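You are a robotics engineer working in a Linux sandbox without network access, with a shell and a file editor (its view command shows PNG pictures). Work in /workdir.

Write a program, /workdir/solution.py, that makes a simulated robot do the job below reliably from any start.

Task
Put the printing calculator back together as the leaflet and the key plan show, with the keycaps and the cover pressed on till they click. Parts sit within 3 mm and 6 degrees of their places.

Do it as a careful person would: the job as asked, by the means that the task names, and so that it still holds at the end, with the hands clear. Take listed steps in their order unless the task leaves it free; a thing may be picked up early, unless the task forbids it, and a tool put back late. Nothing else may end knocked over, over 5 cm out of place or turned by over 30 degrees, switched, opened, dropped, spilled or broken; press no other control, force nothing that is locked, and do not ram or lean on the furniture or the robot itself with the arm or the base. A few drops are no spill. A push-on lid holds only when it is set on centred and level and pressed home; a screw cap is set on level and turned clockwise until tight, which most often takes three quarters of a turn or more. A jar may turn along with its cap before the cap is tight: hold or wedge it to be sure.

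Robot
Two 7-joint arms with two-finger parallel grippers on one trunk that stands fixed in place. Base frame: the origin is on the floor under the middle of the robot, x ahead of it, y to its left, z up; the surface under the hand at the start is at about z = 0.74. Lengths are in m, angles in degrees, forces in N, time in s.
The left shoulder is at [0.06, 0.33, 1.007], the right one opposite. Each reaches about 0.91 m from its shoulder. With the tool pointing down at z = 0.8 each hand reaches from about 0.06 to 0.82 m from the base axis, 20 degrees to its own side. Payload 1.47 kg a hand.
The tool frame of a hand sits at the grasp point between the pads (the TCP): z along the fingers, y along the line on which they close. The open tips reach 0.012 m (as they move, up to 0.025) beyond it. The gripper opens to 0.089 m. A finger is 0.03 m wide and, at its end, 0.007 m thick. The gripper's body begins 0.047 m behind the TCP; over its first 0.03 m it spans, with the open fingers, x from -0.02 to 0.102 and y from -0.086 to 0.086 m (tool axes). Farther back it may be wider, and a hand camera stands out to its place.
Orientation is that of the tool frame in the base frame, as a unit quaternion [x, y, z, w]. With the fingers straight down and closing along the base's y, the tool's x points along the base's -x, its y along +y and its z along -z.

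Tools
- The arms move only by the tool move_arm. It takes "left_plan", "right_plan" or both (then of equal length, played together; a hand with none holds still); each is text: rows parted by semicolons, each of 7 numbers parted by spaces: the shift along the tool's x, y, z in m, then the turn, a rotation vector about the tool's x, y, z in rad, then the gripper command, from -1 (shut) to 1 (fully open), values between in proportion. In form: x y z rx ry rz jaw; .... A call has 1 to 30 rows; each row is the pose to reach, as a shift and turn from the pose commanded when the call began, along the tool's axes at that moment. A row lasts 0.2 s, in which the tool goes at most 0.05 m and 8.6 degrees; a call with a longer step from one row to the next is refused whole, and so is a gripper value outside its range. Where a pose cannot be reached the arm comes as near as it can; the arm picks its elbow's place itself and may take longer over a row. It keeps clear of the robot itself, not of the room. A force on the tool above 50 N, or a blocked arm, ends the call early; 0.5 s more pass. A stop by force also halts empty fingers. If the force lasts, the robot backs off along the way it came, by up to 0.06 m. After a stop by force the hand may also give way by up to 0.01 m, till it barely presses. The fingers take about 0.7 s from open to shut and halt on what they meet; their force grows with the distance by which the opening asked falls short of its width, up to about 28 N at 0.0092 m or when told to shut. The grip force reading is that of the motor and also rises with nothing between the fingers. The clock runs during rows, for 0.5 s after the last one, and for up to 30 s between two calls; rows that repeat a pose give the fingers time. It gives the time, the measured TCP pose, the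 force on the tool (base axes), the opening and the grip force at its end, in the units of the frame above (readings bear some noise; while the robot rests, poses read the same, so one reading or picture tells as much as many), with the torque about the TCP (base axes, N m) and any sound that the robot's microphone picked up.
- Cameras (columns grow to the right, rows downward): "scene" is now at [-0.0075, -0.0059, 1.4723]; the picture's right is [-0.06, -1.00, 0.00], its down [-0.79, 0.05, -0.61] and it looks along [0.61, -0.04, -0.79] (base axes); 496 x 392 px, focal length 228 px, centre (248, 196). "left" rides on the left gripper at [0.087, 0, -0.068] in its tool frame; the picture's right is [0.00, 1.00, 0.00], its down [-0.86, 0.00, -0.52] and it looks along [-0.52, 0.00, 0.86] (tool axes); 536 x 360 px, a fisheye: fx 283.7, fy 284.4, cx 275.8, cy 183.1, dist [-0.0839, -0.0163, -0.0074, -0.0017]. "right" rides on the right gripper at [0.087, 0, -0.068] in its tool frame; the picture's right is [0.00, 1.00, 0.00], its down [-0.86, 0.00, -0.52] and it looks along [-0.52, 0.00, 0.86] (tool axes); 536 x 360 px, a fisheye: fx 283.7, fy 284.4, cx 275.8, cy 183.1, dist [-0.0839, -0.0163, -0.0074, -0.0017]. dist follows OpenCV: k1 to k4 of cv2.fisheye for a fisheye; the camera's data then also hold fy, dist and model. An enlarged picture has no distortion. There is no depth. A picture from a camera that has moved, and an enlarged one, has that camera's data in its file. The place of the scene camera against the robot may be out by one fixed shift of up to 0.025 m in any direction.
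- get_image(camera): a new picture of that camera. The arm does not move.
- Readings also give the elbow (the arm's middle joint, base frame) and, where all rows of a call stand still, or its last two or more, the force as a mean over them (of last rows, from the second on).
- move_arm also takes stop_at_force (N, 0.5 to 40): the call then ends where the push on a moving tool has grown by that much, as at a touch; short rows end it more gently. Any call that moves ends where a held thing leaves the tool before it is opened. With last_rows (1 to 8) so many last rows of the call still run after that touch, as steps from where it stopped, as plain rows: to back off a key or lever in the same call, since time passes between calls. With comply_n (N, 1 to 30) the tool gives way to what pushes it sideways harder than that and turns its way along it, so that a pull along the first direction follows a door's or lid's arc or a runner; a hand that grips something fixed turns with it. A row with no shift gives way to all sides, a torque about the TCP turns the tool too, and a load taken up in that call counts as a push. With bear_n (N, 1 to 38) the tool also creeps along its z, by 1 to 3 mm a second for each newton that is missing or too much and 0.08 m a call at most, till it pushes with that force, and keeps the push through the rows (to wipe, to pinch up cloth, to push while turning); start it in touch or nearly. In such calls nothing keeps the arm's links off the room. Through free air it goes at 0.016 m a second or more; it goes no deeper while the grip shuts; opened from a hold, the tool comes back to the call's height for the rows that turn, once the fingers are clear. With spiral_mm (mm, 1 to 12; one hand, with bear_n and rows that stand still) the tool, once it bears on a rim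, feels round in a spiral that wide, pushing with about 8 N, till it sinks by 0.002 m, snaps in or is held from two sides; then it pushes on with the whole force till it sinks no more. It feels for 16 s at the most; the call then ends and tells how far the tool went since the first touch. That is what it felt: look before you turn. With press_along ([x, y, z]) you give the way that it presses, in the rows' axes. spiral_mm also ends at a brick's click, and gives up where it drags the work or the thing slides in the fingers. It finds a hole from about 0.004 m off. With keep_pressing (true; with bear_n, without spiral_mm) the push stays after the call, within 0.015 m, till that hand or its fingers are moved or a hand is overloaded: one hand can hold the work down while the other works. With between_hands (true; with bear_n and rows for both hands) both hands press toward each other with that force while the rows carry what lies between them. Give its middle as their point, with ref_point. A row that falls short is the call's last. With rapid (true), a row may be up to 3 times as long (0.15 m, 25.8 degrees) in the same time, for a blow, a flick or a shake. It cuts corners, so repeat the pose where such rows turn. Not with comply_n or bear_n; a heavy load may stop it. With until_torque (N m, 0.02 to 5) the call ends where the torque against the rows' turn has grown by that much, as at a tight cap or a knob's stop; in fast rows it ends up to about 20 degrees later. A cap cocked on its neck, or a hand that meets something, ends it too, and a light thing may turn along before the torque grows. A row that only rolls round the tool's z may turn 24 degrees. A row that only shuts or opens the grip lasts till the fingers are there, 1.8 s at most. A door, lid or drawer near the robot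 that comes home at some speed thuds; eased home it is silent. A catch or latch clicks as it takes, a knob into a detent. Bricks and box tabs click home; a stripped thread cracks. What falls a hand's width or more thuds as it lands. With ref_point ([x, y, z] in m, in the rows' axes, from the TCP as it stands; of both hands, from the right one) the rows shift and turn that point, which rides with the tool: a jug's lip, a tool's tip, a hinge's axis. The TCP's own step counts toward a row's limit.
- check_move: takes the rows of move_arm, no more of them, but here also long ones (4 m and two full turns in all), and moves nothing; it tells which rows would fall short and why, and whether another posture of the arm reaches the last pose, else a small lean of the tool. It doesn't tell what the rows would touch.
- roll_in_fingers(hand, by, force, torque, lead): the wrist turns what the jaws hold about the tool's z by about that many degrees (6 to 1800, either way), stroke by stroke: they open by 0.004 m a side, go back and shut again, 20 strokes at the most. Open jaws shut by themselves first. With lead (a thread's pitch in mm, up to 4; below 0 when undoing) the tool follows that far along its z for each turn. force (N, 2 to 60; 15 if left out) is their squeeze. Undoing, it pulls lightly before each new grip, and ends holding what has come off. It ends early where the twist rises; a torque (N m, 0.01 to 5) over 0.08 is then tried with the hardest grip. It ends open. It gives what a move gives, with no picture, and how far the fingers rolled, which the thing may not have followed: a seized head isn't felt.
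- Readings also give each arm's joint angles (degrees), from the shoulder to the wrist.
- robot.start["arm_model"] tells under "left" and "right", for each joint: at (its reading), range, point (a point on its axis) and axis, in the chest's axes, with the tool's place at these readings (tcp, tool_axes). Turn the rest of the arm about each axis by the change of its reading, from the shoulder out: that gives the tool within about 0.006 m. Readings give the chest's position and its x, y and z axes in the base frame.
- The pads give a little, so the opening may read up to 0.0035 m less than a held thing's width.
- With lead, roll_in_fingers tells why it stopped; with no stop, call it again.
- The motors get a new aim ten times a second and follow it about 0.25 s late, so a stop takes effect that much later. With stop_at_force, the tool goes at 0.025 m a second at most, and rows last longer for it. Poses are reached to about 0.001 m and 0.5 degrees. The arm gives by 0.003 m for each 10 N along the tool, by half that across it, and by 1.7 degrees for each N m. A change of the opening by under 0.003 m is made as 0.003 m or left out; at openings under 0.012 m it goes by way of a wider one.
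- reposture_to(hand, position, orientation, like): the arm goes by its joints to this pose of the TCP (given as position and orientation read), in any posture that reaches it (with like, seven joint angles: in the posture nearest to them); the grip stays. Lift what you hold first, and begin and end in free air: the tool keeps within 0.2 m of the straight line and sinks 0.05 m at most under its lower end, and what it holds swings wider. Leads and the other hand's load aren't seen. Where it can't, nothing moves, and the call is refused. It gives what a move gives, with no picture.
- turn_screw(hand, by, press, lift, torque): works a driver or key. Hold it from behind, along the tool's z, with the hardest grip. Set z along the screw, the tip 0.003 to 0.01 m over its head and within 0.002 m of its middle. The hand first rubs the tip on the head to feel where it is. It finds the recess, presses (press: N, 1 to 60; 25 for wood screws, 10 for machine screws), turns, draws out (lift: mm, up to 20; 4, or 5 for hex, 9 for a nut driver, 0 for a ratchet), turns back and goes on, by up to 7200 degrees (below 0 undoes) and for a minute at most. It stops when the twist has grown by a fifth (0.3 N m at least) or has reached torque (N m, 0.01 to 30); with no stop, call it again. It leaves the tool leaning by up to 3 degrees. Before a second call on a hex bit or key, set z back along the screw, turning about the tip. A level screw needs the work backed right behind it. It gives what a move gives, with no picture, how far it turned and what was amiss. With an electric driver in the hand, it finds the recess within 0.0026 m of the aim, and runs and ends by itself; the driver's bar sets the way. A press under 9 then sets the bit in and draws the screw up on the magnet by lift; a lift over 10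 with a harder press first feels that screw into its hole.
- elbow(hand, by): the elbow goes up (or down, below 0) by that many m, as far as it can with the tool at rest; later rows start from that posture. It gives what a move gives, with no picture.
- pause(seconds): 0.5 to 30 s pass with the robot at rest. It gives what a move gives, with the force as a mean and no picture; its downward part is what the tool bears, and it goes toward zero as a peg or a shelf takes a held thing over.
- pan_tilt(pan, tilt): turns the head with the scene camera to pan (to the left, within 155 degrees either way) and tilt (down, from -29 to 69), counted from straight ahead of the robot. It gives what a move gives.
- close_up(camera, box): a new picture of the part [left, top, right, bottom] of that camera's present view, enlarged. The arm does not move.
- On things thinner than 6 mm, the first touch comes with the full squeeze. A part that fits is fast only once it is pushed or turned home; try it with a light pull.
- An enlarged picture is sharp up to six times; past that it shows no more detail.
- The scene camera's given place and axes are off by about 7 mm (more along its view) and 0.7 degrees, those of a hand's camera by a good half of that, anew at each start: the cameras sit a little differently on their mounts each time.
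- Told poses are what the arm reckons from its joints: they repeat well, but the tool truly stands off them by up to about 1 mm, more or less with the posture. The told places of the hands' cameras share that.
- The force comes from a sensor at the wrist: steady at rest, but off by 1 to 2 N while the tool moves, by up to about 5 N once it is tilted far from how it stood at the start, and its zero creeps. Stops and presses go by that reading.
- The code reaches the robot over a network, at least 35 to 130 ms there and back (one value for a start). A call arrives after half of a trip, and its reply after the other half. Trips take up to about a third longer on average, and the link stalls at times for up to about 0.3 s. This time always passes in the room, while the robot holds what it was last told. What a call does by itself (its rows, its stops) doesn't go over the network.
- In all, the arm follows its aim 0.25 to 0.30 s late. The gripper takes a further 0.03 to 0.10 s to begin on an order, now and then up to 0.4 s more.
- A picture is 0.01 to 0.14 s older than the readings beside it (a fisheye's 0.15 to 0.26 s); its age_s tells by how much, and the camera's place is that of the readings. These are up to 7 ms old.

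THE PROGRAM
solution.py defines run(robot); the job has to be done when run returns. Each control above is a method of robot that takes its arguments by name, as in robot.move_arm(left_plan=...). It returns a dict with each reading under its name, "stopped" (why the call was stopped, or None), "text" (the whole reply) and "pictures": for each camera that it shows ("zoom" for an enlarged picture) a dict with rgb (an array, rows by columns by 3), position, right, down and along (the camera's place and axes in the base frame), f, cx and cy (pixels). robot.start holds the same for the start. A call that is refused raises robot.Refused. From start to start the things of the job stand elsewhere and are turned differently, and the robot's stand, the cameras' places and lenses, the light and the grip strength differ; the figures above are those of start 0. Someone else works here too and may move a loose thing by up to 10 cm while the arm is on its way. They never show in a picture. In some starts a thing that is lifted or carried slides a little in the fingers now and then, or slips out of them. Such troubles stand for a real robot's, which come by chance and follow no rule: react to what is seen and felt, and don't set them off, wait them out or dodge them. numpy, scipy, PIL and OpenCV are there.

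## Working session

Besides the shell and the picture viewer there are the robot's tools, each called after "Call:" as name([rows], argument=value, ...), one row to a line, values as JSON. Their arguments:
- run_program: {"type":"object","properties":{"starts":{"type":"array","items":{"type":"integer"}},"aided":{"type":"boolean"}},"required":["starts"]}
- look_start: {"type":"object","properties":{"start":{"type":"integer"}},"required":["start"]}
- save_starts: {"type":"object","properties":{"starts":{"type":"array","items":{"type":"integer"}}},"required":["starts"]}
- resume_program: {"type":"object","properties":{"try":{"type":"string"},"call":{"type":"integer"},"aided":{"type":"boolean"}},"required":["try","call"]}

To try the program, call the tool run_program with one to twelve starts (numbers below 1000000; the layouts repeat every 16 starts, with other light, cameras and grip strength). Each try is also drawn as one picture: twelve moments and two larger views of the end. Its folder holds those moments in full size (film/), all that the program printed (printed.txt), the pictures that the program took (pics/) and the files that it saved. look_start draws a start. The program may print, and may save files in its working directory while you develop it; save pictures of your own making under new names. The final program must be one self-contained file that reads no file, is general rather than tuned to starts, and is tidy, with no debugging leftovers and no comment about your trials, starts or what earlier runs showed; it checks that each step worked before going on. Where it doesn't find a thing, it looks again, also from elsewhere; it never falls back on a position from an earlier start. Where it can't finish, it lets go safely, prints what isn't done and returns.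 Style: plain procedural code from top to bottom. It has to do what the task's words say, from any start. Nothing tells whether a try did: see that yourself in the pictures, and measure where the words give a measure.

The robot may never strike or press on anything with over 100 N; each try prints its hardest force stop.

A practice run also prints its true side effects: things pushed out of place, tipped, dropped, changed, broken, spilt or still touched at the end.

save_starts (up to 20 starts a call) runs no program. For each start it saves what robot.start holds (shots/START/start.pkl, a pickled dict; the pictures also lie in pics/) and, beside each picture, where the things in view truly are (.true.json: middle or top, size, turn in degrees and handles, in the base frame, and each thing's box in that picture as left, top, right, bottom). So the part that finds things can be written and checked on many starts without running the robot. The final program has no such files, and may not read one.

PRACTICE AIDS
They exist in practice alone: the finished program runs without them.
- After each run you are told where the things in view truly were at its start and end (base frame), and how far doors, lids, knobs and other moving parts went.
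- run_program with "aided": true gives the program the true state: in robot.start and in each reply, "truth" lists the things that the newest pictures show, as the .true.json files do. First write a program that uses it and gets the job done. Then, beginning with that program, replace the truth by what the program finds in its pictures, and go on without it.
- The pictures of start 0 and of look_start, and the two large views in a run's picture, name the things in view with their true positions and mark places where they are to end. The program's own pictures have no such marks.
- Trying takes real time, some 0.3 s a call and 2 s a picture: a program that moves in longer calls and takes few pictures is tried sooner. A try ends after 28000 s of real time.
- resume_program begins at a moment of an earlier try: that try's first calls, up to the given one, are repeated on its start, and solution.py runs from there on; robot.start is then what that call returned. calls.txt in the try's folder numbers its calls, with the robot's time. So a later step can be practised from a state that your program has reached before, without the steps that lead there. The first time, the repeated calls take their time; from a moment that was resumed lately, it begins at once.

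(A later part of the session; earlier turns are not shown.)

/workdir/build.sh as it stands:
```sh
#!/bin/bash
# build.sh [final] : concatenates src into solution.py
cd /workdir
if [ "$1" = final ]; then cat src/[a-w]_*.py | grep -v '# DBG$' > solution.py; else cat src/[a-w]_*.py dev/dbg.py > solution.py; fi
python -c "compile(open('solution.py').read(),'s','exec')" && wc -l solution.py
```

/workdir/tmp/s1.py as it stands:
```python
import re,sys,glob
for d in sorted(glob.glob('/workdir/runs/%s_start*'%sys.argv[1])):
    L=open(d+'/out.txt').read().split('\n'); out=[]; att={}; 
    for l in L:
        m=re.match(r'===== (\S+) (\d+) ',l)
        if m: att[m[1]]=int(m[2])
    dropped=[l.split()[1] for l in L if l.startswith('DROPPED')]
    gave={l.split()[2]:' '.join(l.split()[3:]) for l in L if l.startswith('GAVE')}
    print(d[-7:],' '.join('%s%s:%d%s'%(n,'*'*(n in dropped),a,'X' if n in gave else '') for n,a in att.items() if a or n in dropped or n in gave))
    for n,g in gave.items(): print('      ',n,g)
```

```bash
cd /workdir; cp -r src old/src14; for r in runs/037_*; do echo == $r; grep -E "scene sees|scene mount|calibrated" $r/out.txt | cut -c1-190; done; python tmp/s1.py 037 | cut -c1-200 | head -90; cat tmp/chk.py; cat tmp/ends.py
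```

```text
== runs/037_start145
calibrated left 49 5 [  -0.      0.42    2.81   -0.14   -0.11    0.12  594.33 -117.02  -92.28   -0.07] 0.9268966280728819 [0.46 0.3  0.64 0.31 0.34 0.2 ]
calibrated right 50 6 [  -0.88   -4.63   -6.95    0.41    0.13    0.15  594.24 -116.4   -92.01    0.02] 0.9919021073914299 [0.18 0.17 0.48 0.32 0.31 0.22]
scene sees (array([ 615.9 , -144.35,  766.74,    0.46,   -1.05,  -92.11]), array([ 615.79, -144.35,  767.01,    0.5 ,   -1.09,  -92.1 ]))
scene mount [-21.98  17.51   6.03  -0.95  -0.37   0.16]
== runs/037_start146
calibrated left 54 6 [ -2.7    1.7    4.48  -0.29  -0.2   -0.11 602.41 -11.46 -90.06  -0.1 ] 0.8182544194636421 [0.36 0.59 0.28 0.18 0.25 0.24]
calibrated right 51 6 [ -1.98  -1.04   5.29   0.     0.01   0.1  601.88 -10.53 -89.85   0.  ] 0.8930612095506756 [0.22 0.17 0.43 0.22 0.27 0.3 ]
scene sees (array([603.72, -19.51, 775.88,   0.41,  -0.04, -90.45]), array([603.61, -19.6 , 776.03,   0.41,  -0.07, -90.52]))
scene mount [-5.57 19.17 26.82 -0.28 -0.18 -0.62]
== runs/037_start147
calibrated left 52 6 [ -1.55   0.13  -3.73   0.04  -0.05   0.17 647.9   63.8  -94.82  -0.1 ] 1.0797069234825567 [0.22 0.65 0.39 0.41 0.22 0.23]
calibrated right 49 6 [ -0.19  -1.33  -2.5    0.11  -0.38  -0.34 649.32  62.73 -94.72   0.06] 1.656863072023261 [0.26 0.28 0.72 0.32 0.25 0.26]
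scene sees (array([626.61,  64.07, 737.08,  -0.52,   0.18, -95.66]), array([626.44,  64.11, 737.23,  -0.59,   0.2 , -95.61]))
scene mount [ 14.29 -12.82  12.98   0.45  -0.73  -0.63]
== runs/037_start149
calibrated left 54 6 [   2.63   -0.27   -2.51    0.09   -0.11   -0.22  585.38 -102.61  -92.65   -0.08] 0.9119592723279861 [0.41 0.43 0.59 0.31 0.17 0.26]
calibrated right 50 6 [  -1.45    4.09   -5.87    0.17    0.07    0.05  586.75 -103.18  -92.37   -0.04] 0.8900808209415517 [0.34 0.33 0.45 0.45 0.06 0.32]
scene sees (array([579.67, -99.96, 749.04,   0.01,  -0.01, -92.43]), array([579.52, -99.94, 749.21,   0.04,   0.01, -92.36]))
scene mount [ 3.78 -0.17 11.42 -0.02 -0.03 -0.05]
== runs/037_start150
calibrated left 36 6 [  0.86   0.53  -5.93   0.19   0.28  -0.15 806.26 -27.89 178.43  -0.03] 1.9965063244916337 [0.91 0.59 0.6  0.66 0.49 0.79]
calibrated right 36 5 [ -5.64   2.91   2.4   -0.19   0.09   0.07 807.9  -28.87 178.55  -0.  ] 1.1286905197481045 [0.26 0.23 0.22 0.23 0.21 0.15]
scene sees (array([794.05, -24.73, 747.93,  -0.28,  -0.6 , 178.87]), array([794.05, -24.66, 747.91,  -0.25,  -0.69, 178.89]))
scene mount [-5.16 -9.47 14.44 -0.18  0.5   0.02]
== runs/037_start151
calibrated left 50 6 [ -2.05  -2.53  -6.52  -0.06  -0.15   0.26 516.39 -58.86 -94.15  -0.08] 0.7774035205994305 [0.43 0.36 0.33 0.29 0.29 0.17]
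calibrated right 46 6 [  2.73  -2.49  -4.82   0.21  -0.05  -0.03 517.33 -59.33 -94.03   0.02] 1.136719651980695 [0.43 0.37 0.32 0.33 0.45 0.28]
scene sees (array([500.88, -54.01, 739.77,  -0.11,  -0.12, -94.4 ]), array([501.22, -53.98, 739.42,  -0.05,  -0.15, -94.38]))
scene mount [ 10.5  -12.92   9.65   0.    -0.35  -0.2 ]
== runs/037_start152
calibrated left 52 6 [ -1.77   0.32   0.22   0.07   0.03  -0.07 556.61 -75.61 -92.55  -0.05] 1.4379319067824052 [0.38 1.06 0.51 0.35 0.37 0.4 ]
calibrated right 47 6 [  0.47   2.93   8.72  -0.     0.27   0.08 558.28 -75.52 -92.29   0.02] 1.219705015965175 [0.35 0.34 0.41 0.1  0.46 0.21]
scene sees (array([555.84, -51.05, 747.18,   0.44,   0.28, -92.46]), array([555.68, -50.98, 747.26,   0.51,   0.36, -92.42]))
scene mount [20.45  1.12  7.38 -0.11  0.25 -0.41]
== runs/037_start153
calibrated left 48 6 [ -0.31  -3.75  -3.34  -0.19  -0.27   0.56 485.35 -16.42 -82.19  -0.1 ] 1.180988055753538 [0.28 0.85 0.43 0.31 0.5  0.26]
calibrated right 44 6 [ -1.41  -4.37   3.8   -0.14   0.05   0.13 483.87 -17.22 -82.11  -0.03] 1.2042229078100302 [0.28 0.66 0.53 0.22 0.16 0.25]
scene sees (array([496.35, -20.36, 759.1 ,   0.2 ,  -0.34, -82.41]), array([496.35, -20.32, 759.18,   0.19,  -0.34, -82.41]))
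scene mount [ 0.32 16.19  7.61 -0.36 -0.24 -0.2 ]
== runs/037_start154
calibrated left 51 6 [   3.49    2.18   -0.62   -0.24    0.3     0.21  529.1  -150.89   89.48   -0.06] 1.7099976355782835 [0.29 0.51 0.49 0.75 0.47 0.61]
calibrated right 47 5 [   0.27    1.8    -1.79    0.09   -0.02   -0.04  528.7  -151.87   89.68    0.01] 2.426844390229299 [0.59 0.22 0.69 1.11 0.52 0.41]
scene sees (array([ 552.78, -138.26,  739.7 ,   -0.01,   -0.33,   89.51]), array([ 552.54, -138.22,  740.08,    0.06,   -0.38,   89.54]))
scene mount [ 12.64  15.95 -14.86  -0.21   0.06  -0.26]
tart145 9:1
tart146 
tart147 
tart149 
tart150 
tart151 
tart152 
tart153 
tart154 cartridge:1
import sys,numpy as np
exec(open('/workdir/solution.py').read())
KEYS='5 00 1 8 3 7 . 4 9 2 0 6'.split()
for line in open(sys.argv[1]):
    n,calc,big,caps=line.strip().split('|')
    x,y,a=map(float,calc.split()); C=on_table(x,y,a)@shift(y=1)
    items=[(w.split()[0],*map(float,w.split()[1:])) for w in big.split(',')]+[(k,*map(float,w.split()[:2]),780,float(w.split()[2])) for k,w in zip(KEYS,caps.split(','))]
    res=[]
    for name,x,y,z,b in items:
        per=180 if name in('platen','cartridge','roll') else 360
        res.append((np.linalg.norm((C@SEATS[name])[:3,3]-(x,y,z)),abs((b-a+per/2)%per-per/2),name))
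    print(n,len(res),'worst mm %.1f (%s)'%max(res)[::2],' worst deg %.0f'%max(r[1] for r in res))
import sys,glob,cv2,numpy as np
ims=[]
for d in sorted(glob.glob('/workdir/runs/%s_start*'%sys.argv[1])):
    fs=sorted(glob.glob(d+'/pics/*_zoom.png'),key=lambda f:int(f.split('/')[-1].split('_')[0]))
    im=cv2.imread(fs[-2]); k=min(400/im.shape[1],330/im.shape[0]); im=cv2.resize(im,None,fx=k,fy=k,interpolation=cv2.INTER_AREA)
    t=np.zeros((330,400,3),np.uint8); t[:im.shape[0],:im.shape[1]]=im; cv2.putText(t,d.split('start')[1],(4,20),0,.7,(0,255,255),2); ims.append(t)
ims+=[np.zeros_like(ims[0])]*(-len(ims)%4)
cv2.imwrite('/workdir/tmp/a.png',np.vstack([np.hstack(ims[i:i+4]) for i in range(0,len(ims),4)]))
```

```bash
cd /workdir; ./build.sh final; python tmp/lint.py; awk 'length>120' solution.py; grep -n -i -E "DBG|debug|start [0-9]|trial|pickle|open\(" solution.py; cp solution.py old/final3.py; grep -v '# DBG$' src/j_hands.py
```

```text
1930 solution.py
unused top ['run']
spot unused {'score'}
way_aside unused {'pose'}
1604:TRIALS = [(0, 0), (1, 0), (-1, 0), (0, 0.8), (0, -0.8), (2, 0), (-2, 0), (1, -0.8), (-1, 0.8), (1, 0.8), (-1, -0.8),
1626:    for count, aside in enumerate(TRIALS):
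# ---------------------------------------------------------------- picking up and letting go

def holds_on(job, way):
    return -2 < finger_gap(job, way.hand) - way.grip.width < way.grip.play


def lower(job, hand, tool, force, pace=2.0):
    """Lowers the tool to this pose unless it touches something; gives the height by which it stays above it."""
    def short():
        return tool_pose(job, hand)[2, 3] - tool[2, 3]

    if follow(job, hand, [tool], pace=pace, stop_at_force=force) and short() > 1.5:
        follow(job, hand, [shift(z=-short()) @ tool], pace=pace, stop_at_force=force)
    if short() < -0.7:
        follow(job, hand, [shift(z=-short()) @ job.aim[hand]], pace=pace)
    return short()


def let_go(job, hand, rise=HOVER):
    follow(job, hand, [], min(finger_gap(job, hand) + 6, FULL_GAP))
    follow(job, hand, [shift(z=rise) @ job.aim[hand]], pace=15)


def let_go_here(job, hand):
    """Lowers what the hand holds till it touches something, and lets go."""
    lower(job, hand, shift(z=TABLE - job.aim[hand][2, 3]) @ job.aim[hand], 4, pace=5)
    let_go(job, hand)


def grasp(job, way):
    """Comes down from the hover and shuts the fingers on the thing; tells whether it is between them.

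    They first shut only a little short of its width, so that they can't squeeze past a thing that they barely meet.
    """
    hand, grip, tool = way.hand, way.grip, way.start @ way.grip.pose
    along_pads = unit(np.cross(np.cross(DOWN, tool[:3, 1]), tool[:3, 1]))
    follow(job, hand, [shift(*along_pads * min(kind_of(way.name).size[2] + 10, HOVER)) @ tool], pace=20)
    short = lower(job, hand, tool, 6, pace=5)
    if short < 2 and all(follow(job, hand, [], gap) and holds_on(job, way) for gap in (max(grip.width - 3.5, 0), 0)):
        way.held = inv(tool_pose(job, hand)) @ way.start
        way.held[1, 3] = inv(grip.pose)[1, 3]
        return True
    let_go(job, hand)
    return False


def pick(job, way):
    """Finds the part anew from the hover, takes it and lifts it; tells whether it is held."""
    name, hand, grip = way.name, way.hand, way.grip
    job.tallest = max(size_in(other, pose)[2] for other, pose in [*job.loose.items(), (name, way.goal)])
    if not go(job, hand, shift(z=HOVER) @ way.start @ grip.pose, grip.gap):
        return False
    if not look_again(job, hand, name):
        return False
    start = nearest(alike(name, job.loose[name]), way.start)
    if apart(start, way.start)[1] > 20:
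        return False
    way.start = start
    if room(job, start @ grip.pose, grip.gap, obstacles(job, but=name)) < 0 or not grasp(job, way):
        return False
    del job.loose[name]
    follow(job, hand, [shift(z=HOVER) @ job.aim[hand]], pace=15, stop_at_force=12)
    if job.reading["stopped"]:
        let_go(job, hand)
    return holds_on(job, way)


def put_down(job, way, pose):
    """Sets the held part down in this pose; tells whether it then shows there."""
    tool = pose @ inv(way.held)
    arrived = any(holds_on(job, way) and go(job, way.hand, shift(z=HOVER) @ tool) for _ in range(2))
    if not holds_on(job, way):
        return False
    if not arrived:
        let_go_here(job, way.hand)
        return False
    follow(job, way.hand, [shift(z=20) @ tool], pace=15)
    lower(job, way.hand, tool, 4, pace=4)
    let_go(job, way.hand)
    job.loose[way.name] = frame(pose[:3, 3]) @ turn("z", heading(pose)) if kind_of(way.name).round else pose
    return look_again(job, way.hand, way.name)


def carry(job, way):
    """Moves a part the given way, if there is one; tells whether it got there."""
    done = way is not None and pick(job, way) and put_down(job, way, way.goal)
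    if way and not done:
        job.failed.append((way.hand, id(way.grip)))
    return done


def nudge(job, name):
    """Slides a part to where it is easier to grip, if that can be done; tells whether it shows again afterwards."""
    way = way_to_slide(job, name)
    if not (way and go(job, way.hand, shift(z=HOVER) @ way.tool, 0)):
        return False
    hand = way.hand
    follow(job, hand, [shift(z=12) @ way.tool], pace=15)
    touched = lower(job, hand, shift(z=-5) @ way.tool, 3) > 1.5
    if touched:
        downward = (DOWN @ way.tool[:3, :3]).tolist()
        follow(job, hand, [shift(*way.stroke) @ job.aim[hand]], pace=2.5, bear_n=4, press_along=downward)
        job.aim[hand] = tool_pose(job, hand)
    follow(job, hand, [shift(z=HOVER) @ job.aim[hand]], pace=15)
    inspect(job, name, shift(*way.move * touched) @ job.loose.pop(name))
    return name in job.loose


def measure_held(job, way):
    """Notes how the part sits in the fingers now; tells whether it shows there."""
    tool, kind = tool_pose(job, way.hand), kind_of(way.name)
    view = close_up(job, way.hand, apply(tool @ way.held, box(kind.size + 20)))
    axes = abs(way.held[:3, :3].T)
    sigma = leeway(way.name, axes @ (3, 1.5, 3), axes @ (1.5, 8, 1.5))
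    reaches = (1.4 * kind.grain, 0.8 * kind.grain, 0.7, 0.4)
    best, best_share = None, kind.clear - 0.1
    for x, z in sorted(places_near((0, 0), 9, 3), key=norm):
        start = tool @ shift(x, 0, z) @ way.held
        pose, share = fit([view], start, edges_of(way.name), sigma, reaches)
        if share > best_share:
            best, best_share = pose, share + 0.03
        if share > kind.clear:
            break
    if best is None:
        return False
    if way.name in STEMS:
        best = fit([view], best, edges_of(way.name) + [edge(CAP_BODY, None, 0.3)], sigma, reaches[1:])[0]
    way.held = inv(tool) @ best
    return True


# ---------------------------------------------------------------- putting a part on the calculator

# Where to feel for a seat: along the pads, which is how the camera looks and is least sure, and across them.
TRIALS = [(0, 0), (1, 0), (-1, 0), (0, 0.8), (0, -0.8), (2, 0), (-2, 0), (1, -0.8), (-1, 0.8), (1, 0.8), (-1, -0.8),
          (3, 0), (-3, 0), (0, 1.6), (0, -1.6)]


def put_on(job, way):
    """Sets the held part into its seat, feeling for it round the measured place; tells whether it went in."""
    hand, kind = way.hand, kind_of(way.name)
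    seat = inv(job.calculator) @ shift(z=-kind.free) @ way.goal

    def tool_for(height, along=0, across=0):
        tool = job.calculator @ shift(z=height) @ seat @ inv(way.held)
        return shift(*along * np.cross(DOWN, tool[:3, 1]) + across * tool[:3, 1]) @ tool

    def measured():
        return (holds_on(job, way) and measure_held(job, way)
                and measure_calculator(job, hand, [(tool_pose(job, hand) @ way.held, box(kind.size))]))

    arrived = go(job, hand, tool_for(kind.rim + 24))
    if not (arrived and measured()):
        return False
    follow(job, hand, [tool_for(kind.rim + 4)], pace=5, stop_at_force=6)
    job.heard = ""
    for count, aside in enumerate(TRIALS):
        if count % 4 == 0 and not measured():
            return False
        follow(job, hand, [tool_for(kind.rim + 2.5, *aside)], pace=10)
        short = lower(job, hand, tool_for(kind.free, *aside), 6)
        if not holds_on(job, way):
            return False
        if short < 2.3:
            before = way.held
            if way.name in STEMS and not (measure_held(job, way) and apart(before, way.held)[1] < 5):
                return False
            let_go(job, hand, 20)
            return True
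        follow(job, hand, [shift(z=3) @ job.aim[hand]], pace=10)
    return False


def clicked(job):
    return "snap" in job.heard or "click" in job.heard


def press(job, name):
    """Presses on the part with the shut fingertips till it clicks; tells whether it did."""
    kind = kind_of(name)
    top = SEATS[name] @ shift(z=kind.size[2] / 2)
    touch = fingertips_on(job, [job.calculator @ top], obstacles(job))
    if not touch:
        return False
    hand, tips = touch
    above = job.calculator @ shift(z=kind.free + 9) @ top @ tips
    distance, angle = apart(above, job.aim[hand])
    if angle < 15 and distance < 40:
        arrived = follow(job, hand, [], 0) and follow(job, hand, [above], pace=15)
    else:
        arrived = go(job, hand, above, 0)
    part = job.calculator @ shift(z=kind.free) @ SEATS[name], box(kind.size)
    if not (arrived and measure_calculator(job, hand, [part])):
        return False
    tool = job.calculator @ top @ tips
    follow(job, hand, [shift(z=kind.free + 6) @ tool], pace=10)
    for force in (20, 30, 40):
        follow(job, hand, [shift(z=-22) @ tool], pace=2, stop_at_force=force)
        follow(job, hand, [shift(z=4) @ tool], pace=10)
        if clicked(job):
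            break
    follow(job, hand, [shift(z=HOVER) @ tool], pace=20)
    follow(job, hand, [], 40)
    return clicked(job)


def in_seat(job, name, pose, pressed):
    """Whether the part is in its seat in this pose; till it has been pressed, it may stand higher and less straight."""
    seat, slack = job.calculator @ SEATS[name], kind_of(name).free * (not pressed)
    seat[2, 3] += np.clip(pose[2, 3] - seat[2, 3], 0, slack)
    distance, angle = apart(seat, nearest(alike(name, pose), seat))
    return distance < 2.7 and angle < 5.5 + slack / 2


def shows_seated(job, hand, name, pressed):
    """Whether the hand's camera shows the part in its seat."""
    kind = kind_of(name)
    if not (hand and measure_calculator(job, hand, [(job.calculator @ SEATS[name], box(kind.size))])):
        return False
    seat, sigma = job.calculator @ SEATS[name], leeway(name, (1, 1, 2), 2)
    view = close_up(job, hand, apply(seat, box(kind.size + 16)))
    for height in [0] if pressed else np.arange(0, kind.free + 1, 3):
        pose, share = fit([view], shift(z=height) @ seat, edges_of(name), sigma, FINE, calculator_blocks(job))
        if share > 0.55 and in_seat(job, name, pose, pressed):
            return True
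    return False


def sits_right(job, name, pressed):
    """Whether the part shows in its seat, from where the hand is or else from other sides."""
    place = (job.calculator @ SEATS[name])[:3, 3]
    hand = min(HANDS, key=lambda hand: norm(job.aim[hand][:3, 3] - place))
    if norm(job.aim[hand][:3, 3] - place) < 120 and shows_seated(job, hand, name, pressed):
        return True
    return any(shows_seated(job, look_down_on(job, place, side), name, pressed) for side in SIDES)
```

```bash
cd /workdir; grep -c OFFSETS solution.py; sed -i 's/TRIALS = \[(0, 0), (1, 0), (-1, 0), (0, 0.8), (0, -0.8), (2, 0), (-2, 0), (1, -0.8), (-1, 0.8), (1, 0.8), (-1, -0.8),/OFFSETS = [(0, 0), (1, 0), (-1, 0), (0, 0.8), (0, -0.8), (2, 0), (-2, 0), (1, -0.8), (-1, 0.8), (1, 0.8), (-1, -0.8),/; s/^          (3, 0), (-3, 0), (0, 1.6)/           (3, 0), (-3, 0), (0, 1.6)/; s/enumerate(TRIALS)/enumerate(OFFSETS)/' src/j_hands.py; ./build.sh final; python tmp/lint.py; awk 'length>120' solution.py; diff solution.py old/final3.py; cp solution.py old/final3.py; rm -rf old/src14; cp -r src old/src14
```

```text
0
1930 solution.py
unused top ['run']
spot unused {'score'}
way_aside unused {'pose'}
1604,1605c1604,1605
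< OFFSETS = [(0, 0), (1, 0), (-1, 0), (0, 0.8), (0, -0.8), (2, 0), (-2, 0), (1, -0.8), (-1, 0.8), (1, 0.8), (-1, -0.8),
<            (3, 0), (-3, 0), (0, 1.6), (0, -1.6)]
---
> TRIALS = [(0, 0), (1, 0), (-1, 0), (0, 0.8), (0, -0.8), (2, 0), (-2, 0), (1, -0.8), (-1, 0.8), (1, 0.8), (-1, -0.8),
>           (3, 0), (-3, 0), (0, 1.6), (0, -1.6)]
1626c1626
<     for count, aside in enumerate(OFFSETS):
---
>     for count, aside in enumerate(TRIALS):
```

Call:
run_program(starts=[155,156,157,158,159,160,161,162,163,164])

```text
start 155: the program ran to its end; ended at 992 s after 741 calls; force stops 0; side effects: none; picture: runs/038_start155/film.png
truly, at the start (base frame, m): printing calculator middle [0.595, -0.05, 0.765], turned -90.0 degrees; platen roller middle [0.405, -0.366, 0.748], turned -62.0 degrees; ink cartridge middle [0.761, -0.196, 0.751], turned 87.0 degrees; tally roll middle [0.474, -0.182, 0.764], turned -5.0 degrees; number keycap middle [0.662, 0.296, 0.747], turned -5.0 degrees; number keycap middle [0.598, 0.257, 0.747], turned -72.0 degrees; number keycap middle [0.666, 0.193, 0.747], turned -13.0 degrees; number keycap middle [0.471, 0.091, 0.747], turned -60.0 degrees; number keycap middle [0.535, 0.16, 0.747], turned -103.0 degrees; number keycap middle [0.431, -0.058, 0.747], turned -120.0 degrees; number keycap middle [0.448, 0.148, 0.747], turned 173.0 degrees; number keycap middle [0.613, 0.072, 0.747], turned 80.0 degrees; number keycap middle [0.559, 0.305, 0.747], turned 8.0 degrees; number keycap middle [0.751, 0.011, 0.747], turned 146.0 degrees; number keycap middle [0.428, -0.007, 0.747], turned -99.0 degrees; number keycap middle [0.485, 0.249, 0.747], turned 179.0 degrees
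truly, at the end (base frame, m): printing calculator middle [0.595, -0.05, 0.765], turned -90.0 degrees; platen roller middle [0.626, -0.025, 0.784], turned 90.0 degrees; ink cartridge middle [0.626, -0.094, 0.781], turned 90.0 degrees; tally roll middle [0.688, -0.026, 0.794], turned -90.0 degrees; number keycap middle [0.547, -0.019, 0.78], turned -91.0 degrees; number keycap middle [0.493, -0.019, 0.78], turned -90.0 degrees; number keycap middle [0.52, 0.008, 0.78], turned -90.0 degrees; number keycap middle [0.574, -0.019, 0.78], turned -90.0 degrees; number keycap middle [0.52, -0.046, 0.78], turned -90.0 degrees; number keycap middle [0.574, 0.008, 0.78], turned -90.0 degrees; number keycap middle [0.493, -0.046, 0.78], turned -91.0 degrees; number keycap middle [0.547, 0.008, 0.78], turned -90.0 degrees; number keycap middle [0.574, -0.046, 0.78], turned -90.0 degrees; number keycap middle [0.52, -0.019, 0.78], turned -91.0 degrees; number keycap middle [0.493, 0.008, 0.78], turned -93.0 degrees; number keycap middle [0.547, -0.046, 0.78], turned -90.0 degrees
All parts are in their seats.

start 156: the program ran to its end; ended at 924 s after 717 calls; force stops 0; side effects: none; picture: runs/038_start156/film.png
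truly, at the start (base frame, m): printing calculator middle [0.593, -0.074, 0.765], turned -91.0 degrees; platen roller middle [0.772, -0.051, 0.748], turned -92.0 degrees; ink cartridge middle [0.675, -0.261, 0.751], turned -43.0 degrees; tally roll middle [0.755, -0.237, 0.764], turned 131.0 degrees; number keycap middle [0.712, 0.228, 0.747], turned -179.0 degrees; number keycap middle [0.656, 0.216, 0.747], turned -51.0 degrees; number keycap middle [0.689, 0.044, 0.747], turned 46.0 degrees; number keycap middle [0.599, 0.23, 0.747], turned -154.0 degrees; number keycap middle [0.612, 0.156, 0.747], turned 156.0 degrees; number keycap middle [0.532, 0.128, 0.747], turned 2.0 degrees; number keycap middle [0.508, 0.067, 0.747], turned 3.0 degrees; number keycap middle [0.423, 0.288, 0.747], turned 25.0 degrees; number keycap middle [0.439, 0.125, 0.747], turned 151.0 degrees; number keycap middle [0.724, 0.091, 0.747], turned -101.0 degrees; number keycap middle [0.448, 0.078, 0.747], turned -68.0 degrees; number keycap middle [0.593, 0.062, 0.747], turned -126.0 degrees
truly, at the end (base frame, m): printing calculator middle [0.593, -0.074, 0.765], turned -91.0 degrees; platen roller middle [0.625, -0.052, 0.784], turned -91.0 degrees; ink cartridge middle [0.624, -0.118, 0.781], turned 89.0 degrees; tally roll middle [0.687, -0.051, 0.794], turned 89.0 degrees; number keycap middle [0.546, -0.042, 0.78], turned -91.0 degrees; number keycap middle [0.492, -0.041, 0.78], turned -91.0 degrees; number keycap middle [0.519, -0.015, 0.78], turned -91.0 degrees; number keycap middle [0.573, -0.042, 0.78], turned -91.0 degrees; number keycap middle [0.518, -0.069, 0.78], turned -91.0 degrees; number keycap middle [0.573, -0.015, 0.78], turned -89.0 degrees; number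 keycap middle [0.491, -0.068, 0.78], turned -91.0 degrees; number keycap middle [0.546, -0.015, 0.78], turned -89.0 degrees; number keycap middle [0.572, -0.069, 0.78], turned -90.0 degrees; number keycap middle [0.519, -0.042, 0.78], turned -91.0 degrees; number keycap middle [0.492, -0.014, 0.78], turned -91.0 degrees; number keycap middle [0.545, -0.069, 0.78], turned -91.0 degrees
All parts are in their seats.

start 157: the program ran to its end; ended at 1006 s after 716 calls; force stops 0; side effects: none; picture: runs/038_start157/film.png
truly, at the start (base frame, m): printing calculator middle [0.455, -0.059, 0.765], turned 70.0 degrees; platen roller middle [0.35, -0.253, 0.748], turned 10.0 degrees; ink cartridge middle [0.679, -0.246, 0.751], turned -86.0 degrees; tally roll middle [0.428, -0.529, 0.764], turned 160.0 degrees; number keycap middle [0.381, 0.198, 0.747], turned -160.0 degrees; number keycap middle [0.427, 0.15, 0.747], turned -47.0 degrees; number keycap middle [0.558, 0.087, 0.747], turned 179.0 degrees; number keycap middle [0.334, 0.228, 0.747], turned 0.0 degrees; number keycap middle [0.461, 0.198, 0.747], turned -120.0 degrees; number keycap middle [0.663, -0.027, 0.747], turned -14.0 degrees; number keycap middle [0.326, 0.147, 0.747], turned -90.0 degrees; number keycap middle [0.502, 0.185, 0.747], turned -136.0 degrees; number keycap middle [0.626, 0.233, 0.747], turned -141.0 degrees; number keycap middle [0.459, 0.111, 0.747], turned 106.0 degrees; number keycap middle [0.561, 0.155, 0.747], turned 79.0 degrees; number keycap middle [0.55, 0.222, 0.747], turned -67.0 degrees
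truly, at the end (base frame, m): printing calculator middle [0.455, -0.059, 0.765], turned 70.0 degrees; platen roller middle [0.418, -0.071, 0.784], turned 70.0 degrees; ink cartridge middle [0.441, -0.007, 0.781], turned -110.0 degrees; tally roll middle [0.358, -0.05, 0.794], turned -110.0 degrees; number keycap middle [0.49, -0.105, 0.78], turned 71.0 degrees; number keycap middle [0.541, -0.123, 0.78], turned 71.0 degrees; number keycap middle [0.506, -0.139, 0.78], turned 71.0 degrees; number keycap middle [0.464, -0.096, 0.78], turned 70.0 degrees; number keycap middle [0.524, -0.088, 0.78], turned 69.0 degrees; number keycap middle [0.455, -0.121, 0.78], turned 71.0 degrees; number keycap middle [0.55, -0.097, 0.78], turned 70.0 degrees; number keycap middle [0.481, -0.13, 0.78], turned 70.0 degrees; number keycap middle [0.474, -0.07, 0.78], turned 70.0 degrees; number keycap middle [0.515, -0.114, 0.78], turned 69.0 degrees; number keycap middle [0.532, -0.148, 0.78], turned 65.0 degrees; number keycap middle [0.499, -0.079, 0.78], turned 70.0 degrees
All parts are in their seats.

start 158: the program ran to its end; ended at 970 s after 716 calls; force stops 0; side effects: none; picture: runs/038_start158/film.png
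truly, at the start (base frame, m): printing calculator middle [0.581, -0.058, 0.765], turned -94.0 degrees; platen roller middle [0.58, -0.289, 0.752], turned -154.0 degrees; ink cartridge middle [0.435, -0.205, 0.751], turned 2.0 degrees; tally roll middle [0.712, -0.214, 0.764], turned 13.0 degrees; number keycap middle [0.462, 0.312, 0.747], turned -147.0 degrees; number keycap middle [0.682, 0.343, 0.747], turned -103.0 degrees; number keycap middle [0.478, 0.086, 0.747], turned 37.0 degrees; number keycap middle [0.701, 0.218, 0.747], turned -169.0 degrees; number keycap middle [0.596, 0.067, 0.747], turned 24.0 degrees; number keycap middle [0.464, 0.161, 0.747], turned 168.0 degrees; number keycap middle [0.642, 0.197, 0.747], turned 12.0 degrees; number keycap middle [0.565, 0.281, 0.747], turned -33.0 degrees; number keycap middle [0.612, 0.246, 0.747], turned -145.0 degrees; number keycap middle [0.597, 0.131, 0.747], turned 175.0 degrees; number keycap middle [0.518, 0.262, 0.747], turned 75.0 degrees; number keycap middle [0.522, 0.131, 0.747], turned -160.0 degrees
truly, at the end (base frame, m): printing calculator middle [0.581, -0.058, 0.765], turned -94.0 degrees; platen roller middle [0.614, -0.036, 0.784], turned -94.0 degrees; ink cartridge middle [0.609, -0.104, 0.781], turned 86.0 degrees; tally roll middle [0.676, -0.041, 0.794], turned 86.0 degrees; number keycap middle [0.535, -0.024, 0.78], turned -94.0 degrees; number keycap middle [0.481, -0.02, 0.78], turned -94.0 degrees; number keycap middle [0.51, 0.005, 0.78], turned -94.0 degrees; number keycap middle [0.562, -0.026, 0.78], turned -94.0 degrees; number keycap middle [0.506, -0.049, 0.78], turned -95.0 degrees; number keycap middle [0.564, 0.001, 0.78], turned -94.0 degrees; number keycap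 middle [0.479, -0.047, 0.78], turned -94.0 degrees; number keycap middle [0.537, 0.003, 0.78], turned -94.0 degrees; number keycap middle [0.56, -0.053, 0.78], turned -94.0 degrees; number keycap middle [0.508, -0.022, 0.78], turned -93.0 degrees; number keycap middle [0.483, 0.007, 0.78], turned -94.0 degrees; number keycap middle [0.533, -0.051, 0.78], turned -93.0 degrees
All parts are in their seats.

start 159: the program ran to its end; ended at 976 s after 734 calls; force stops 0; side effects: none; picture: runs/038_start159/film.png
truly, at the start (base frame, m): printing calculator middle [0.54, 0.064, 0.765], turned -176.0 degrees; platen roller middle [0.72, -0.096, 0.748], turned -156.0 degrees; ink cartridge middle [0.43, -0.149, 0.751], turned -91.0 degrees; tally roll middle [0.457, -0.247, 0.764], turned 102.0 degrees; number keycap middle [0.695, 0.003, 0.747], turned -65.0 degrees; number keycap middle [0.413, 0.185, 0.747], turned 150.0 degrees; number keycap middle [0.733, 0.232, 0.747], turned -129.0 degrees; number keycap middle [0.658, 0.354, 0.747], turned 160.0 degrees; number keycap middle [0.74, 0.302, 0.747], turned 170.0 degrees; number keycap middle [0.498, 0.333, 0.747], turned 156.0 degrees; number keycap middle [0.678, 0.206, 0.747], turned 128.0 degrees; number keycap middle [0.457, 0.271, 0.747], turned 106.0 degrees; number keycap middle [0.408, 0.0, 0.747], turned -107.0 degrees; number keycap middle [0.5, 0.261, 0.747], turned -89.0 degrees; number keycap middle [0.747, 0.138, 0.747], turned 134.0 degrees; number keycap middle [0.645, 0.277, 0.747], turned 26.0 degrees
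truly, at the end (base frame, m): printing calculator middle [0.569, 0.1, 0.765], turned -176.0 degrees; platen roller middle [0.596, 0.071, 0.784], turned -176.0 degrees; ink cartridge middle [0.528, 0.066, 0.781], turned -176.0 degrees; tally roll middle [0.601, 0.008, 0.794], turned -176.0 degrees; number keycap middle [0.597, 0.151, 0.78], turned -176.0 degrees; number keycap middle [0.593, 0.204, 0.78], turned -176.0 degrees; number keycap middle [0.622, 0.18, 0.78], turned -176.0 degrees; number keycap middle [0.599, 0.124, 0.78], turned -176.0 degrees; number keycap middle [0.568, 0.176, 0.78], turned -176.0 degrees; number keycap middle [0.626, 0.126, 0.78], turned -176.0 degrees; number keycap middle [0.566, 0.202, 0.78], turned -175.0 degrees; number keycap middle [0.624, 0.153, 0.78], turned -176.0 degrees; number keycap middle [0.572, 0.122, 0.78], turned -176.0 degrees; number keycap middle [0.595, 0.178, 0.78], turned -177.0 degrees; number keycap middle [0.619, 0.207, 0.78], turned -176.0 degrees; number keycap middle [0.57, 0.149, 0.78], turned -175.0 degrees
All parts are in their seats.

start 160: the program ran to its end; ended at 1002 s after 704 calls; force stops 0; side effects: none; picture: runs/038_start160/film.png
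truly, at the start (base frame, m): printing calculator middle [0.545, 0.0, 0.765], turned -90.0 degrees; platen roller middle [0.523, -0.156, 0.751], turned 69.0 degrees; ink cartridge middle [0.618, -0.264, 0.751], turned 113.0 degrees; tally roll middle [0.468, -0.415, 0.764], turned 0.0 degrees; number keycap middle [0.457, 0.298, 0.747], turned -180.0 degrees; number keycap middle [0.551, 0.42, 0.747], turned -39.0 degrees; number keycap middle [0.43, 0.252, 0.747], turned 34.0 degrees; number keycap middle [0.518, 0.298, 0.747], turned 9.0 degrees; number keycap middle [0.408, 0.169, 0.747], turned -5.0 degrees; number keycap middle [0.595, 0.123, 0.747], turned 92.0 degrees; number keycap middle [0.438, 0.212, 0.747], turned 115.0 degrees; number keycap middle [0.385, 0.076, 0.747], turned -138.0 degrees; number keycap middle [0.713, 0.088, 0.747], turned -178.0 degrees; number keycap middle [0.535, 0.245, 0.747], turned 59.0 degrees; number keycap middle [0.646, 0.147, 0.747], turned -52.0 degrees; number keycap middle [0.57, 0.197, 0.747], turned -78.0 degrees
truly, at the end (base frame, m): printing calculator middle [0.545, 0.0, 0.765], turned -90.0 degrees; platen roller middle [0.577, 0.026, 0.784], turned 90.0 degrees; ink cartridge middle [0.577, -0.044, 0.781], turned -90.0 degrees; tally roll middle [0.639, 0.025, 0.794], turned 90.0 degrees; number keycap middle [0.497, 0.031, 0.78], turned -90.0 degrees; number keycap middle [0.443, 0.031, 0.78], turned -90.0 degrees; number keycap middle [0.47, 0.058, 0.78], turned -90.0 degrees; number keycap middle [0.524, 0.031, 0.78], turned -89.0 degrees; number keycap middle [0.47, 0.004, 0.78], turned -90.0 degrees; number keycap middle [0.524, 0.058, 0.78], turned -91.0 degrees; number keycap middle [0.443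, 0.004, 0.78], turned -90.0 degrees; number keycap middle [0.497, 0.058, 0.78], turned -91.0 degrees; number keycap middle [0.524, 0.004, 0.78], turned -90.0 degrees; number keycap middle [0.47, 0.031, 0.78], turned -90.0 degrees; number keycap middle [0.443, 0.058, 0.78], turned -90.0 degrees; number keycap middle [0.497, 0.004, 0.78], turned -89.0 degrees
All parts are in their seats.

start 161: the program ran to its end; ended at 978 s after 707 calls; force stops 0; side effects: none; picture: runs/038_start161/film.png
truly, at the start (base frame, m): printing calculator middle [0.594, -0.117, 0.765], turned -92.0 degrees; platen roller middle [0.46, -0.278, 0.748], turned 48.0 degrees; ink cartridge middle [0.724, -0.261, 0.751], turned -169.0 degrees; tally roll middle [0.504, -0.488, 0.764], turned 156.0 degrees; number keycap middle [0.704, 0.012, 0.747], turned -15.0 degrees; number keycap middle [0.513, 0.071, 0.747], turned -88.0 degrees; number keycap middle [0.654, 0.326, 0.747], turned 57.0 degrees; number keycap middle [0.567, 0.074, 0.747], turned 33.0 degrees; number keycap middle [0.583, 0.228, 0.747], turned -75.0 degrees; number keycap middle [0.431, -0.079, 0.747], turned 34.0 degrees; number keycap middle [0.648, 0.033, 0.747], turned 87.0 degrees; number keycap middle [0.684, 0.109, 0.747], turned -71.0 degrees; number keycap middle [0.57, 0.119, 0.747], turned -123.0 degrees; number keycap middle [0.621, 0.276, 0.747], turned 169.0 degrees; number keycap middle [0.682, 0.174, 0.747], turned -45.0 degrees; number keycap middle [0.552, 0.164, 0.747], turned -156.0 degrees
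truly, at the end (base frame, m): printing calculator middle [0.594, -0.117, 0.765], turned -92.0 degrees; platen roller middle [0.626, -0.093, 0.784], turned 88.0 degrees; ink cartridge middle [0.624, -0.162, 0.781], turned -92.0 degrees; tally roll middle [0.689, -0.097, 0.794], turned 88.0 degrees; number keycap middle [0.547, -0.085, 0.78], turned -92.0 degrees; number keycap middle [0.493, -0.083, 0.78], turned -93.0 degrees; number keycap middle [0.521, -0.057, 0.78], turned -92.0 degrees; number keycap middle [0.574, -0.086, 0.78], turned -92.0 degrees; number keycap middle [0.519, -0.111, 0.78], turned -92.0 degrees; number keycap middle [0.575, -0.059, 0.78], turned -91.0 degrees; number keycap middle [0.492, -0.11, 0.78], turned -92.0 degrees; number keycap middle [0.548, -0.058, 0.78], turned -92.0 degrees; number keycap middle [0.573, -0.113, 0.78], turned -92.0 degrees; number keycap middle [0.52, -0.084, 0.78], turned -92.0 degrees; number keycap middle [0.494, -0.056, 0.78], turned -91.0 degrees; number keycap middle [0.546, -0.112, 0.78], turned -93.0 degrees
All parts are in their seats.

start 162: the program ran to its end; ended at 1164 s after 832 calls; force stops 0; side effects: none; picture: runs/038_start162/film.png
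truly, at the start (base frame, m): printing calculator middle [0.602, -0.012, 0.765], turned -90.0 degrees; platen roller middle [0.732, -0.197, 0.748], turned -49.0 degrees; ink cartridge middle [0.775, 0.093, 0.751], turned -179.0 degrees; tally roll middle [0.633, -0.356, 0.766], turned -28.0 degrees; number keycap middle [0.469, 0.299, 0.747], turned 69.0 degrees; number keycap middle [0.626, 0.112, 0.747], turned -21.0 degrees; number keycap middle [0.594, 0.216, 0.747], turned 135.0 degrees; number keycap middle [0.68, 0.202, 0.747], turned 133.0 degrees; number keycap middle [0.542, 0.154, 0.747], turned -19.0 degrees; number keycap middle [0.543, 0.196, 0.747], turned -71.0 degrees; number keycap middle [0.806, 0.193, 0.747], turned 77.0 degrees; number keycap middle [0.697, 0.275, 0.747], turned 166.0 degrees; number keycap middle [0.808, 0.148, 0.747], turned 102.0 degrees; number keycap middle [0.696, 0.122, 0.747], turned 86.0 degrees; number keycap middle [0.608, 0.263, 0.747], turned 89.0 degrees; number keycap middle [0.65, 0.347, 0.747], turned 19.0 degrees
truly, at the end (base frame, m): printing calculator middle [0.602, -0.012, 0.765], turned -90.0 degrees; platen roller middle [0.633, 0.014, 0.784], turned 90.0 degrees; ink cartridge middle [0.633, -0.056, 0.781], turned 90.0 degrees; tally roll middle [0.694, 0.012, 0.794], turned -90.0 degrees; number keycap middle [0.554, 0.019, 0.78], turned -90.0 degrees; number keycap middle [0.5, 0.019, 0.78], turned -90.0 degrees; number keycap middle [0.527, 0.046, 0.78], turned -90.0 degrees; number keycap middle [0.581, 0.019, 0.78], turned -90.0 degrees; number keycap middle [0.527, -0.008, 0.78], turned -90.0 degrees; number keycap middle [0.581, 0.046, 0.78], turned -90.0 degrees; number keycap middle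 [0.5, -0.008, 0.78], turned -90.0 degrees; number keycap middle [0.554, 0.046, 0.78], turned -90.0 degrees; number keycap middle [0.581, -0.008, 0.78], turned -89.0 degrees; number keycap middle [0.527, 0.019, 0.78], turned -90.0 degrees; number keycap middle [0.5, 0.046, 0.78], turned -90.0 degrees; number keycap middle [0.554, -0.008, 0.78], turned -90.0 degrees
All parts are in their seats.

start 163: the program ran to its end; ended at 1037 s after 748 calls; force stops 0; side effects: none; picture: runs/038_start163/film.png
truly, at the start (base frame, m): printing calculator middle [0.647, 0.063, 0.765], turned -95.0 degrees; platen roller middle [0.5, -0.265, 0.748], turned -170.0 degrees; ink cartridge middle [0.76, 0.196, 0.751], turned -12.0 degrees; tally roll middle [0.498, -0.13, 0.764], turned -1.0 degrees; number keycap middle [0.55, 0.217, 0.747], turned 60.0 degrees; number keycap middle [0.526, 0.3, 0.747], turned 146.0 degrees; number keycap middle [0.658, 0.392, 0.747], turned -40.0 degrees; number keycap middle [0.503, 0.419, 0.747], turned -36.0 degrees; number keycap middle [0.653, 0.317, 0.747], turned 106.0 degrees; number keycap middle [0.583, 0.266, 0.747], turned -51.0 degrees; number keycap middle [0.663, 0.212, 0.747], turned 115.0 degrees; number keycap middle [0.519, -0.059, 0.747], turned -152.0 degrees; number keycap middle [0.488, 0.114, 0.747], turned 127.0 degrees; number keycap middle [0.739, 0.339, 0.747], turned -11.0 degrees; number keycap middle [0.592, 0.217, 0.747], turned -83.0 degrees; printer cover middle [0.745, -0.108, 0.754], turned -164.0 degrees
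truly, at the end (base frame, m): printing calculator middle [0.647, 0.063, 0.765], turned -95.0 degrees; platen roller middle [0.68, 0.086, 0.784], turned -95.0 degrees; ink cartridge middle [0.674, 0.017, 0.781], turned -95.0 degrees; tally roll middle [0.741, 0.079, 0.794], turned 85.0 degrees; number keycap middle [0.601, 0.098, 0.78], turned -95.0 degrees; number keycap middle [0.548, 0.103, 0.78], turned -95.0 degrees; number keycap middle [0.577, 0.127, 0.78], turned -95.0 degrees; number keycap middle [0.628, 0.096, 0.78], turned -95.0 degrees; number keycap middle [0.572, 0.073, 0.78], turned -95.0 degrees; number keycap middle [0.631, 0.123, 0.78], turned -95.0 degrees; number keycap middle [0.545, 0.076, 0.78], turned -95.0 degrees; number keycap middle [0.604, 0.125, 0.78], turned -95.0 degrees; number keycap middle [0.626, 0.069, 0.78], turned -94.0 degrees; number keycap middle [0.575, 0.1, 0.78], turned -95.0 degrees; number keycap middle [0.55, 0.129, 0.78], turned -94.0 degrees; number keycap middle [0.599, 0.071, 0.78], turned -95.0 degrees
All parts are in their seats.

start 164: the program ran to its end; ended at 1182 s after 854 calls; force stops 0; side effects: none; picture: runs/038_start164/film.png
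truly, at the start (base frame, m): printing calculator middle [0.697, -0.073, 0.765], turned -89.0 degrees; platen roller middle [0.843, -0.266, 0.748], turned -59.0 degrees; ink cartridge middle [0.569, -0.207, 0.751], turned -154.0 degrees; tally roll middle [0.535, -0.294, 0.764], turned -19.0 degrees; number keycap middle [0.61, 0.164, 0.747], turned 162.0 degrees; number keycap middle [0.773, 0.072, 0.747], turned 70.0 degrees; number keycap middle [0.617, 0.108, 0.747], turned 87.0 degrees; number keycap middle [0.768, 0.295, 0.747], turned -78.0 degrees; number keycap middle [0.678, 0.351, 0.747], turned 67.0 degrees; number keycap middle [0.533, 0.047, 0.747], turned -6.0 degrees; number keycap middle [0.527, -0.007, 0.747], turned 19.0 degrees; number keycap middle [0.866, 0.111, 0.747], turned -114.0 degrees; number keycap middle [0.687, 0.082, 0.747], turned -103.0 degrees; number keycap middle [0.671, 0.146, 0.747], turned 57.0 degrees; number keycap middle [0.624, 0.22, 0.747], turned 170.0 degrees; number keycap middle [0.706, 0.302, 0.747], turned 132.0 degrees
truly, at the end (base frame, m): printing calculator middle [0.652, -0.058, 0.765], turned -90.0 degrees; ink cartridge middle [0.683, -0.101, 0.781], turned -90.0 degrees; tally roll middle [0.745, -0.033, 0.794], turned -90.0 degrees; number keycap middle [0.603, -0.027, 0.78], turned -90.0 degrees; number keycap middle [0.549, -0.027, 0.78], turned -90.0 degrees; number keycap middle [0.576, 0.0, 0.78], turned -89.0 degrees; number keycap middle [0.63, -0.027, 0.78], turned -89.0 degrees; number keycap middle [0.577, -0.054, 0.78], turned -90.0 degrees; number keycap middle [0.63, 0.0, 0.78], turned -90.0 degrees; number keycap middle [0.55, -0.054, 0.78], turned -91.0 degrees; number keycap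 middle [0.603, 0.0, 0.78], turned -90.0 degrees; number keycap middle [0.631, -0.054, 0.78], turned -90.0 degrees; number keycap middle [0.576, -0.027, 0.78], turned -90.0 degrees; number keycap middle [0.549, 0.0, 0.78], turned -90.0 degrees; number keycap middle [0.604, -0.054, 0.78], turned -90.0 degrees; printer cover middle [0.683, -0.058, 0.785], turned -90.0 degrees
All parts are in their seats.
```

```bash
cd /workdir; cmp solution.py old/final3.py && echo same
cat > tmp/t038.txt <<'E'
155|595 -50 -90|platen 626 -25 784 90,cartridge 626 -94 781 90,roll 688 -26 794 -90|547 -19 -91,493 -19 -90,520 8 -90,574 -19 -90,520 -46 -90,574 8 -90,493 -46 -91,547 8 -90,574 -46 -90,520 -19 -91,493 8 -93,547 -46 -90
156|593 -74 -91|platen 625 -52 784 -91,cartridge 624 -118 781 89,roll 687 -51 794 89|546 -42 -91,492 -41 -91,519 -15 -91,573 -42 -91,518 -69 -91,573 -15 -89,491 -68 -91,546 -15 -89,572 -69 -90,519 -42 -91,492 -14 -91,545 -69 -91
157|455 -59 70|platen 418 -71 784 70,cartridge 441 -7 781 -110,roll 358 -50 794 -110|490 -105 71,541 -123 71,506 -139 71,464 -96 70,524 -88 69,455 -121 71,550 -97 70,481 -130 70,474 -70 70,515 -114 69,532 -148 65,499 -79 70
158|581 -58 -94|platen 614 -36 784 -94,cartridge 609 -104 781 86,roll 676 -41 794 86|535 -24 -94,481 -20 -94,510 5 -94,562 -26 -94,506 -49 -95,564 1 -94,479 -47 -94,537 3 -94,560 -53 -94,508 -22 -93,483 7 -94,533 -51 -93
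159|569 100 -176|platen 596 71 784 -176,cartridge 528 66 781 -176,roll 601 8 794 -176|597 151 -176,593 204 -176,622 180 -176,599 124 -176,568 176 -176,626 126 -176,566 202 -175,624 153 -176,572 122 -176,595 178 -177,619 207 -176,570 149 -175
160|545 0 -90|platen 577 26 784 90,cartridge 577 -44 781 -90,roll 639 25 794 90|497 31 -90,443 31 -90,470 58 -90,524 31 -89,470 4 -90,524 58 -91,443 4 -90,497 58 -91,524 4 -90,470 31 -90,443 58 -90,497 4 -89
161|594 -117 -92|platen 626 -93 784 88,cartridge 624 -162 781 -92,roll 689 -97 794 88|547 -85 -92,493 -83 -93,521 -57 -92,574 -86 -92,519 -111 -92,575 -59 -91,492 -110 -92,548 -58 -92,573 -113 -92,520 -84 -92,494 -56 -91,546 -112 -93
162|602 -12 -90|platen 633 14 784 90,cartridge 633 -56 781 90,roll 694 12 794 -90|554 19 -90,500 19 -90,527 46 -90,581 19 -90,527 -8 -90,581 46 -90,500 -8 -90,554 46 -90,581 -8 -89,527 19 -90,500 46 -90,554 -8 -90
163|647 63 -95|platen 680 86 784 -95,cartridge 674 17 781 -95,roll 741 79 794 85|601 98 -95,548 103 -95,577 127 -95,628 96 -95,572 73 -95,631 123 -95,545 76 -95,604 125 -95,626 69 -94,575 100 -95,550 129 -94,599 71 -95
164|652 -58 -90|cover 683 -58 785 -90,cartridge 683 -101 781 -90,roll 745 -33 794 -90|603 -27 -90,549 -27 -90,576 0 -89,630 -27 -89,577 -54 -90,630 0 -90,550 -54 -91,603 0 -90,631 -54 -90,576 -27 -90,549 0 -90,604 -54 -90
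E
python tmp/chk.py tmp/t038.txt; for r in runs/038_*; do echo $r $(cat $r/printed.txt); done; python tmp/ends.py 038
```

```text
same
155 15 worst mm 1.1 (platen)  worst deg 3
156 15 worst mm 1.6 (platen)  worst deg 2
157 15 worst mm 1.4 (roll)  worst deg 5
158 15 worst mm 0.7 (roll)  worst deg 1
159 15 worst mm 1.8 (roll)  worst deg 1
160 15 worst mm 2.3 (platen)  worst deg 1
161 15 worst mm 1.4 (roll)  worst deg 1
162 15 worst mm 2.0 (platen)  worst deg 1
163 15 worst mm 1.8 (platen)  worst deg 1
164 15 worst mm 1.1 (cartridge)  worst deg 1
runs/038_start155 All parts are in their seats.
runs/038_start156 All parts are in their seats.
runs/038_start157 All parts are in their seats.
runs/038_start158 All parts are in their seats.
runs/038_start159 All parts are in their seats.
runs/038_start160 All parts are in their seats.
runs/038_start161 All parts are in their seats.
runs/038_start162 All parts are in their seats.
runs/038_start163 All parts are in their seats.
runs/038_start164 All parts are in their seats.
```

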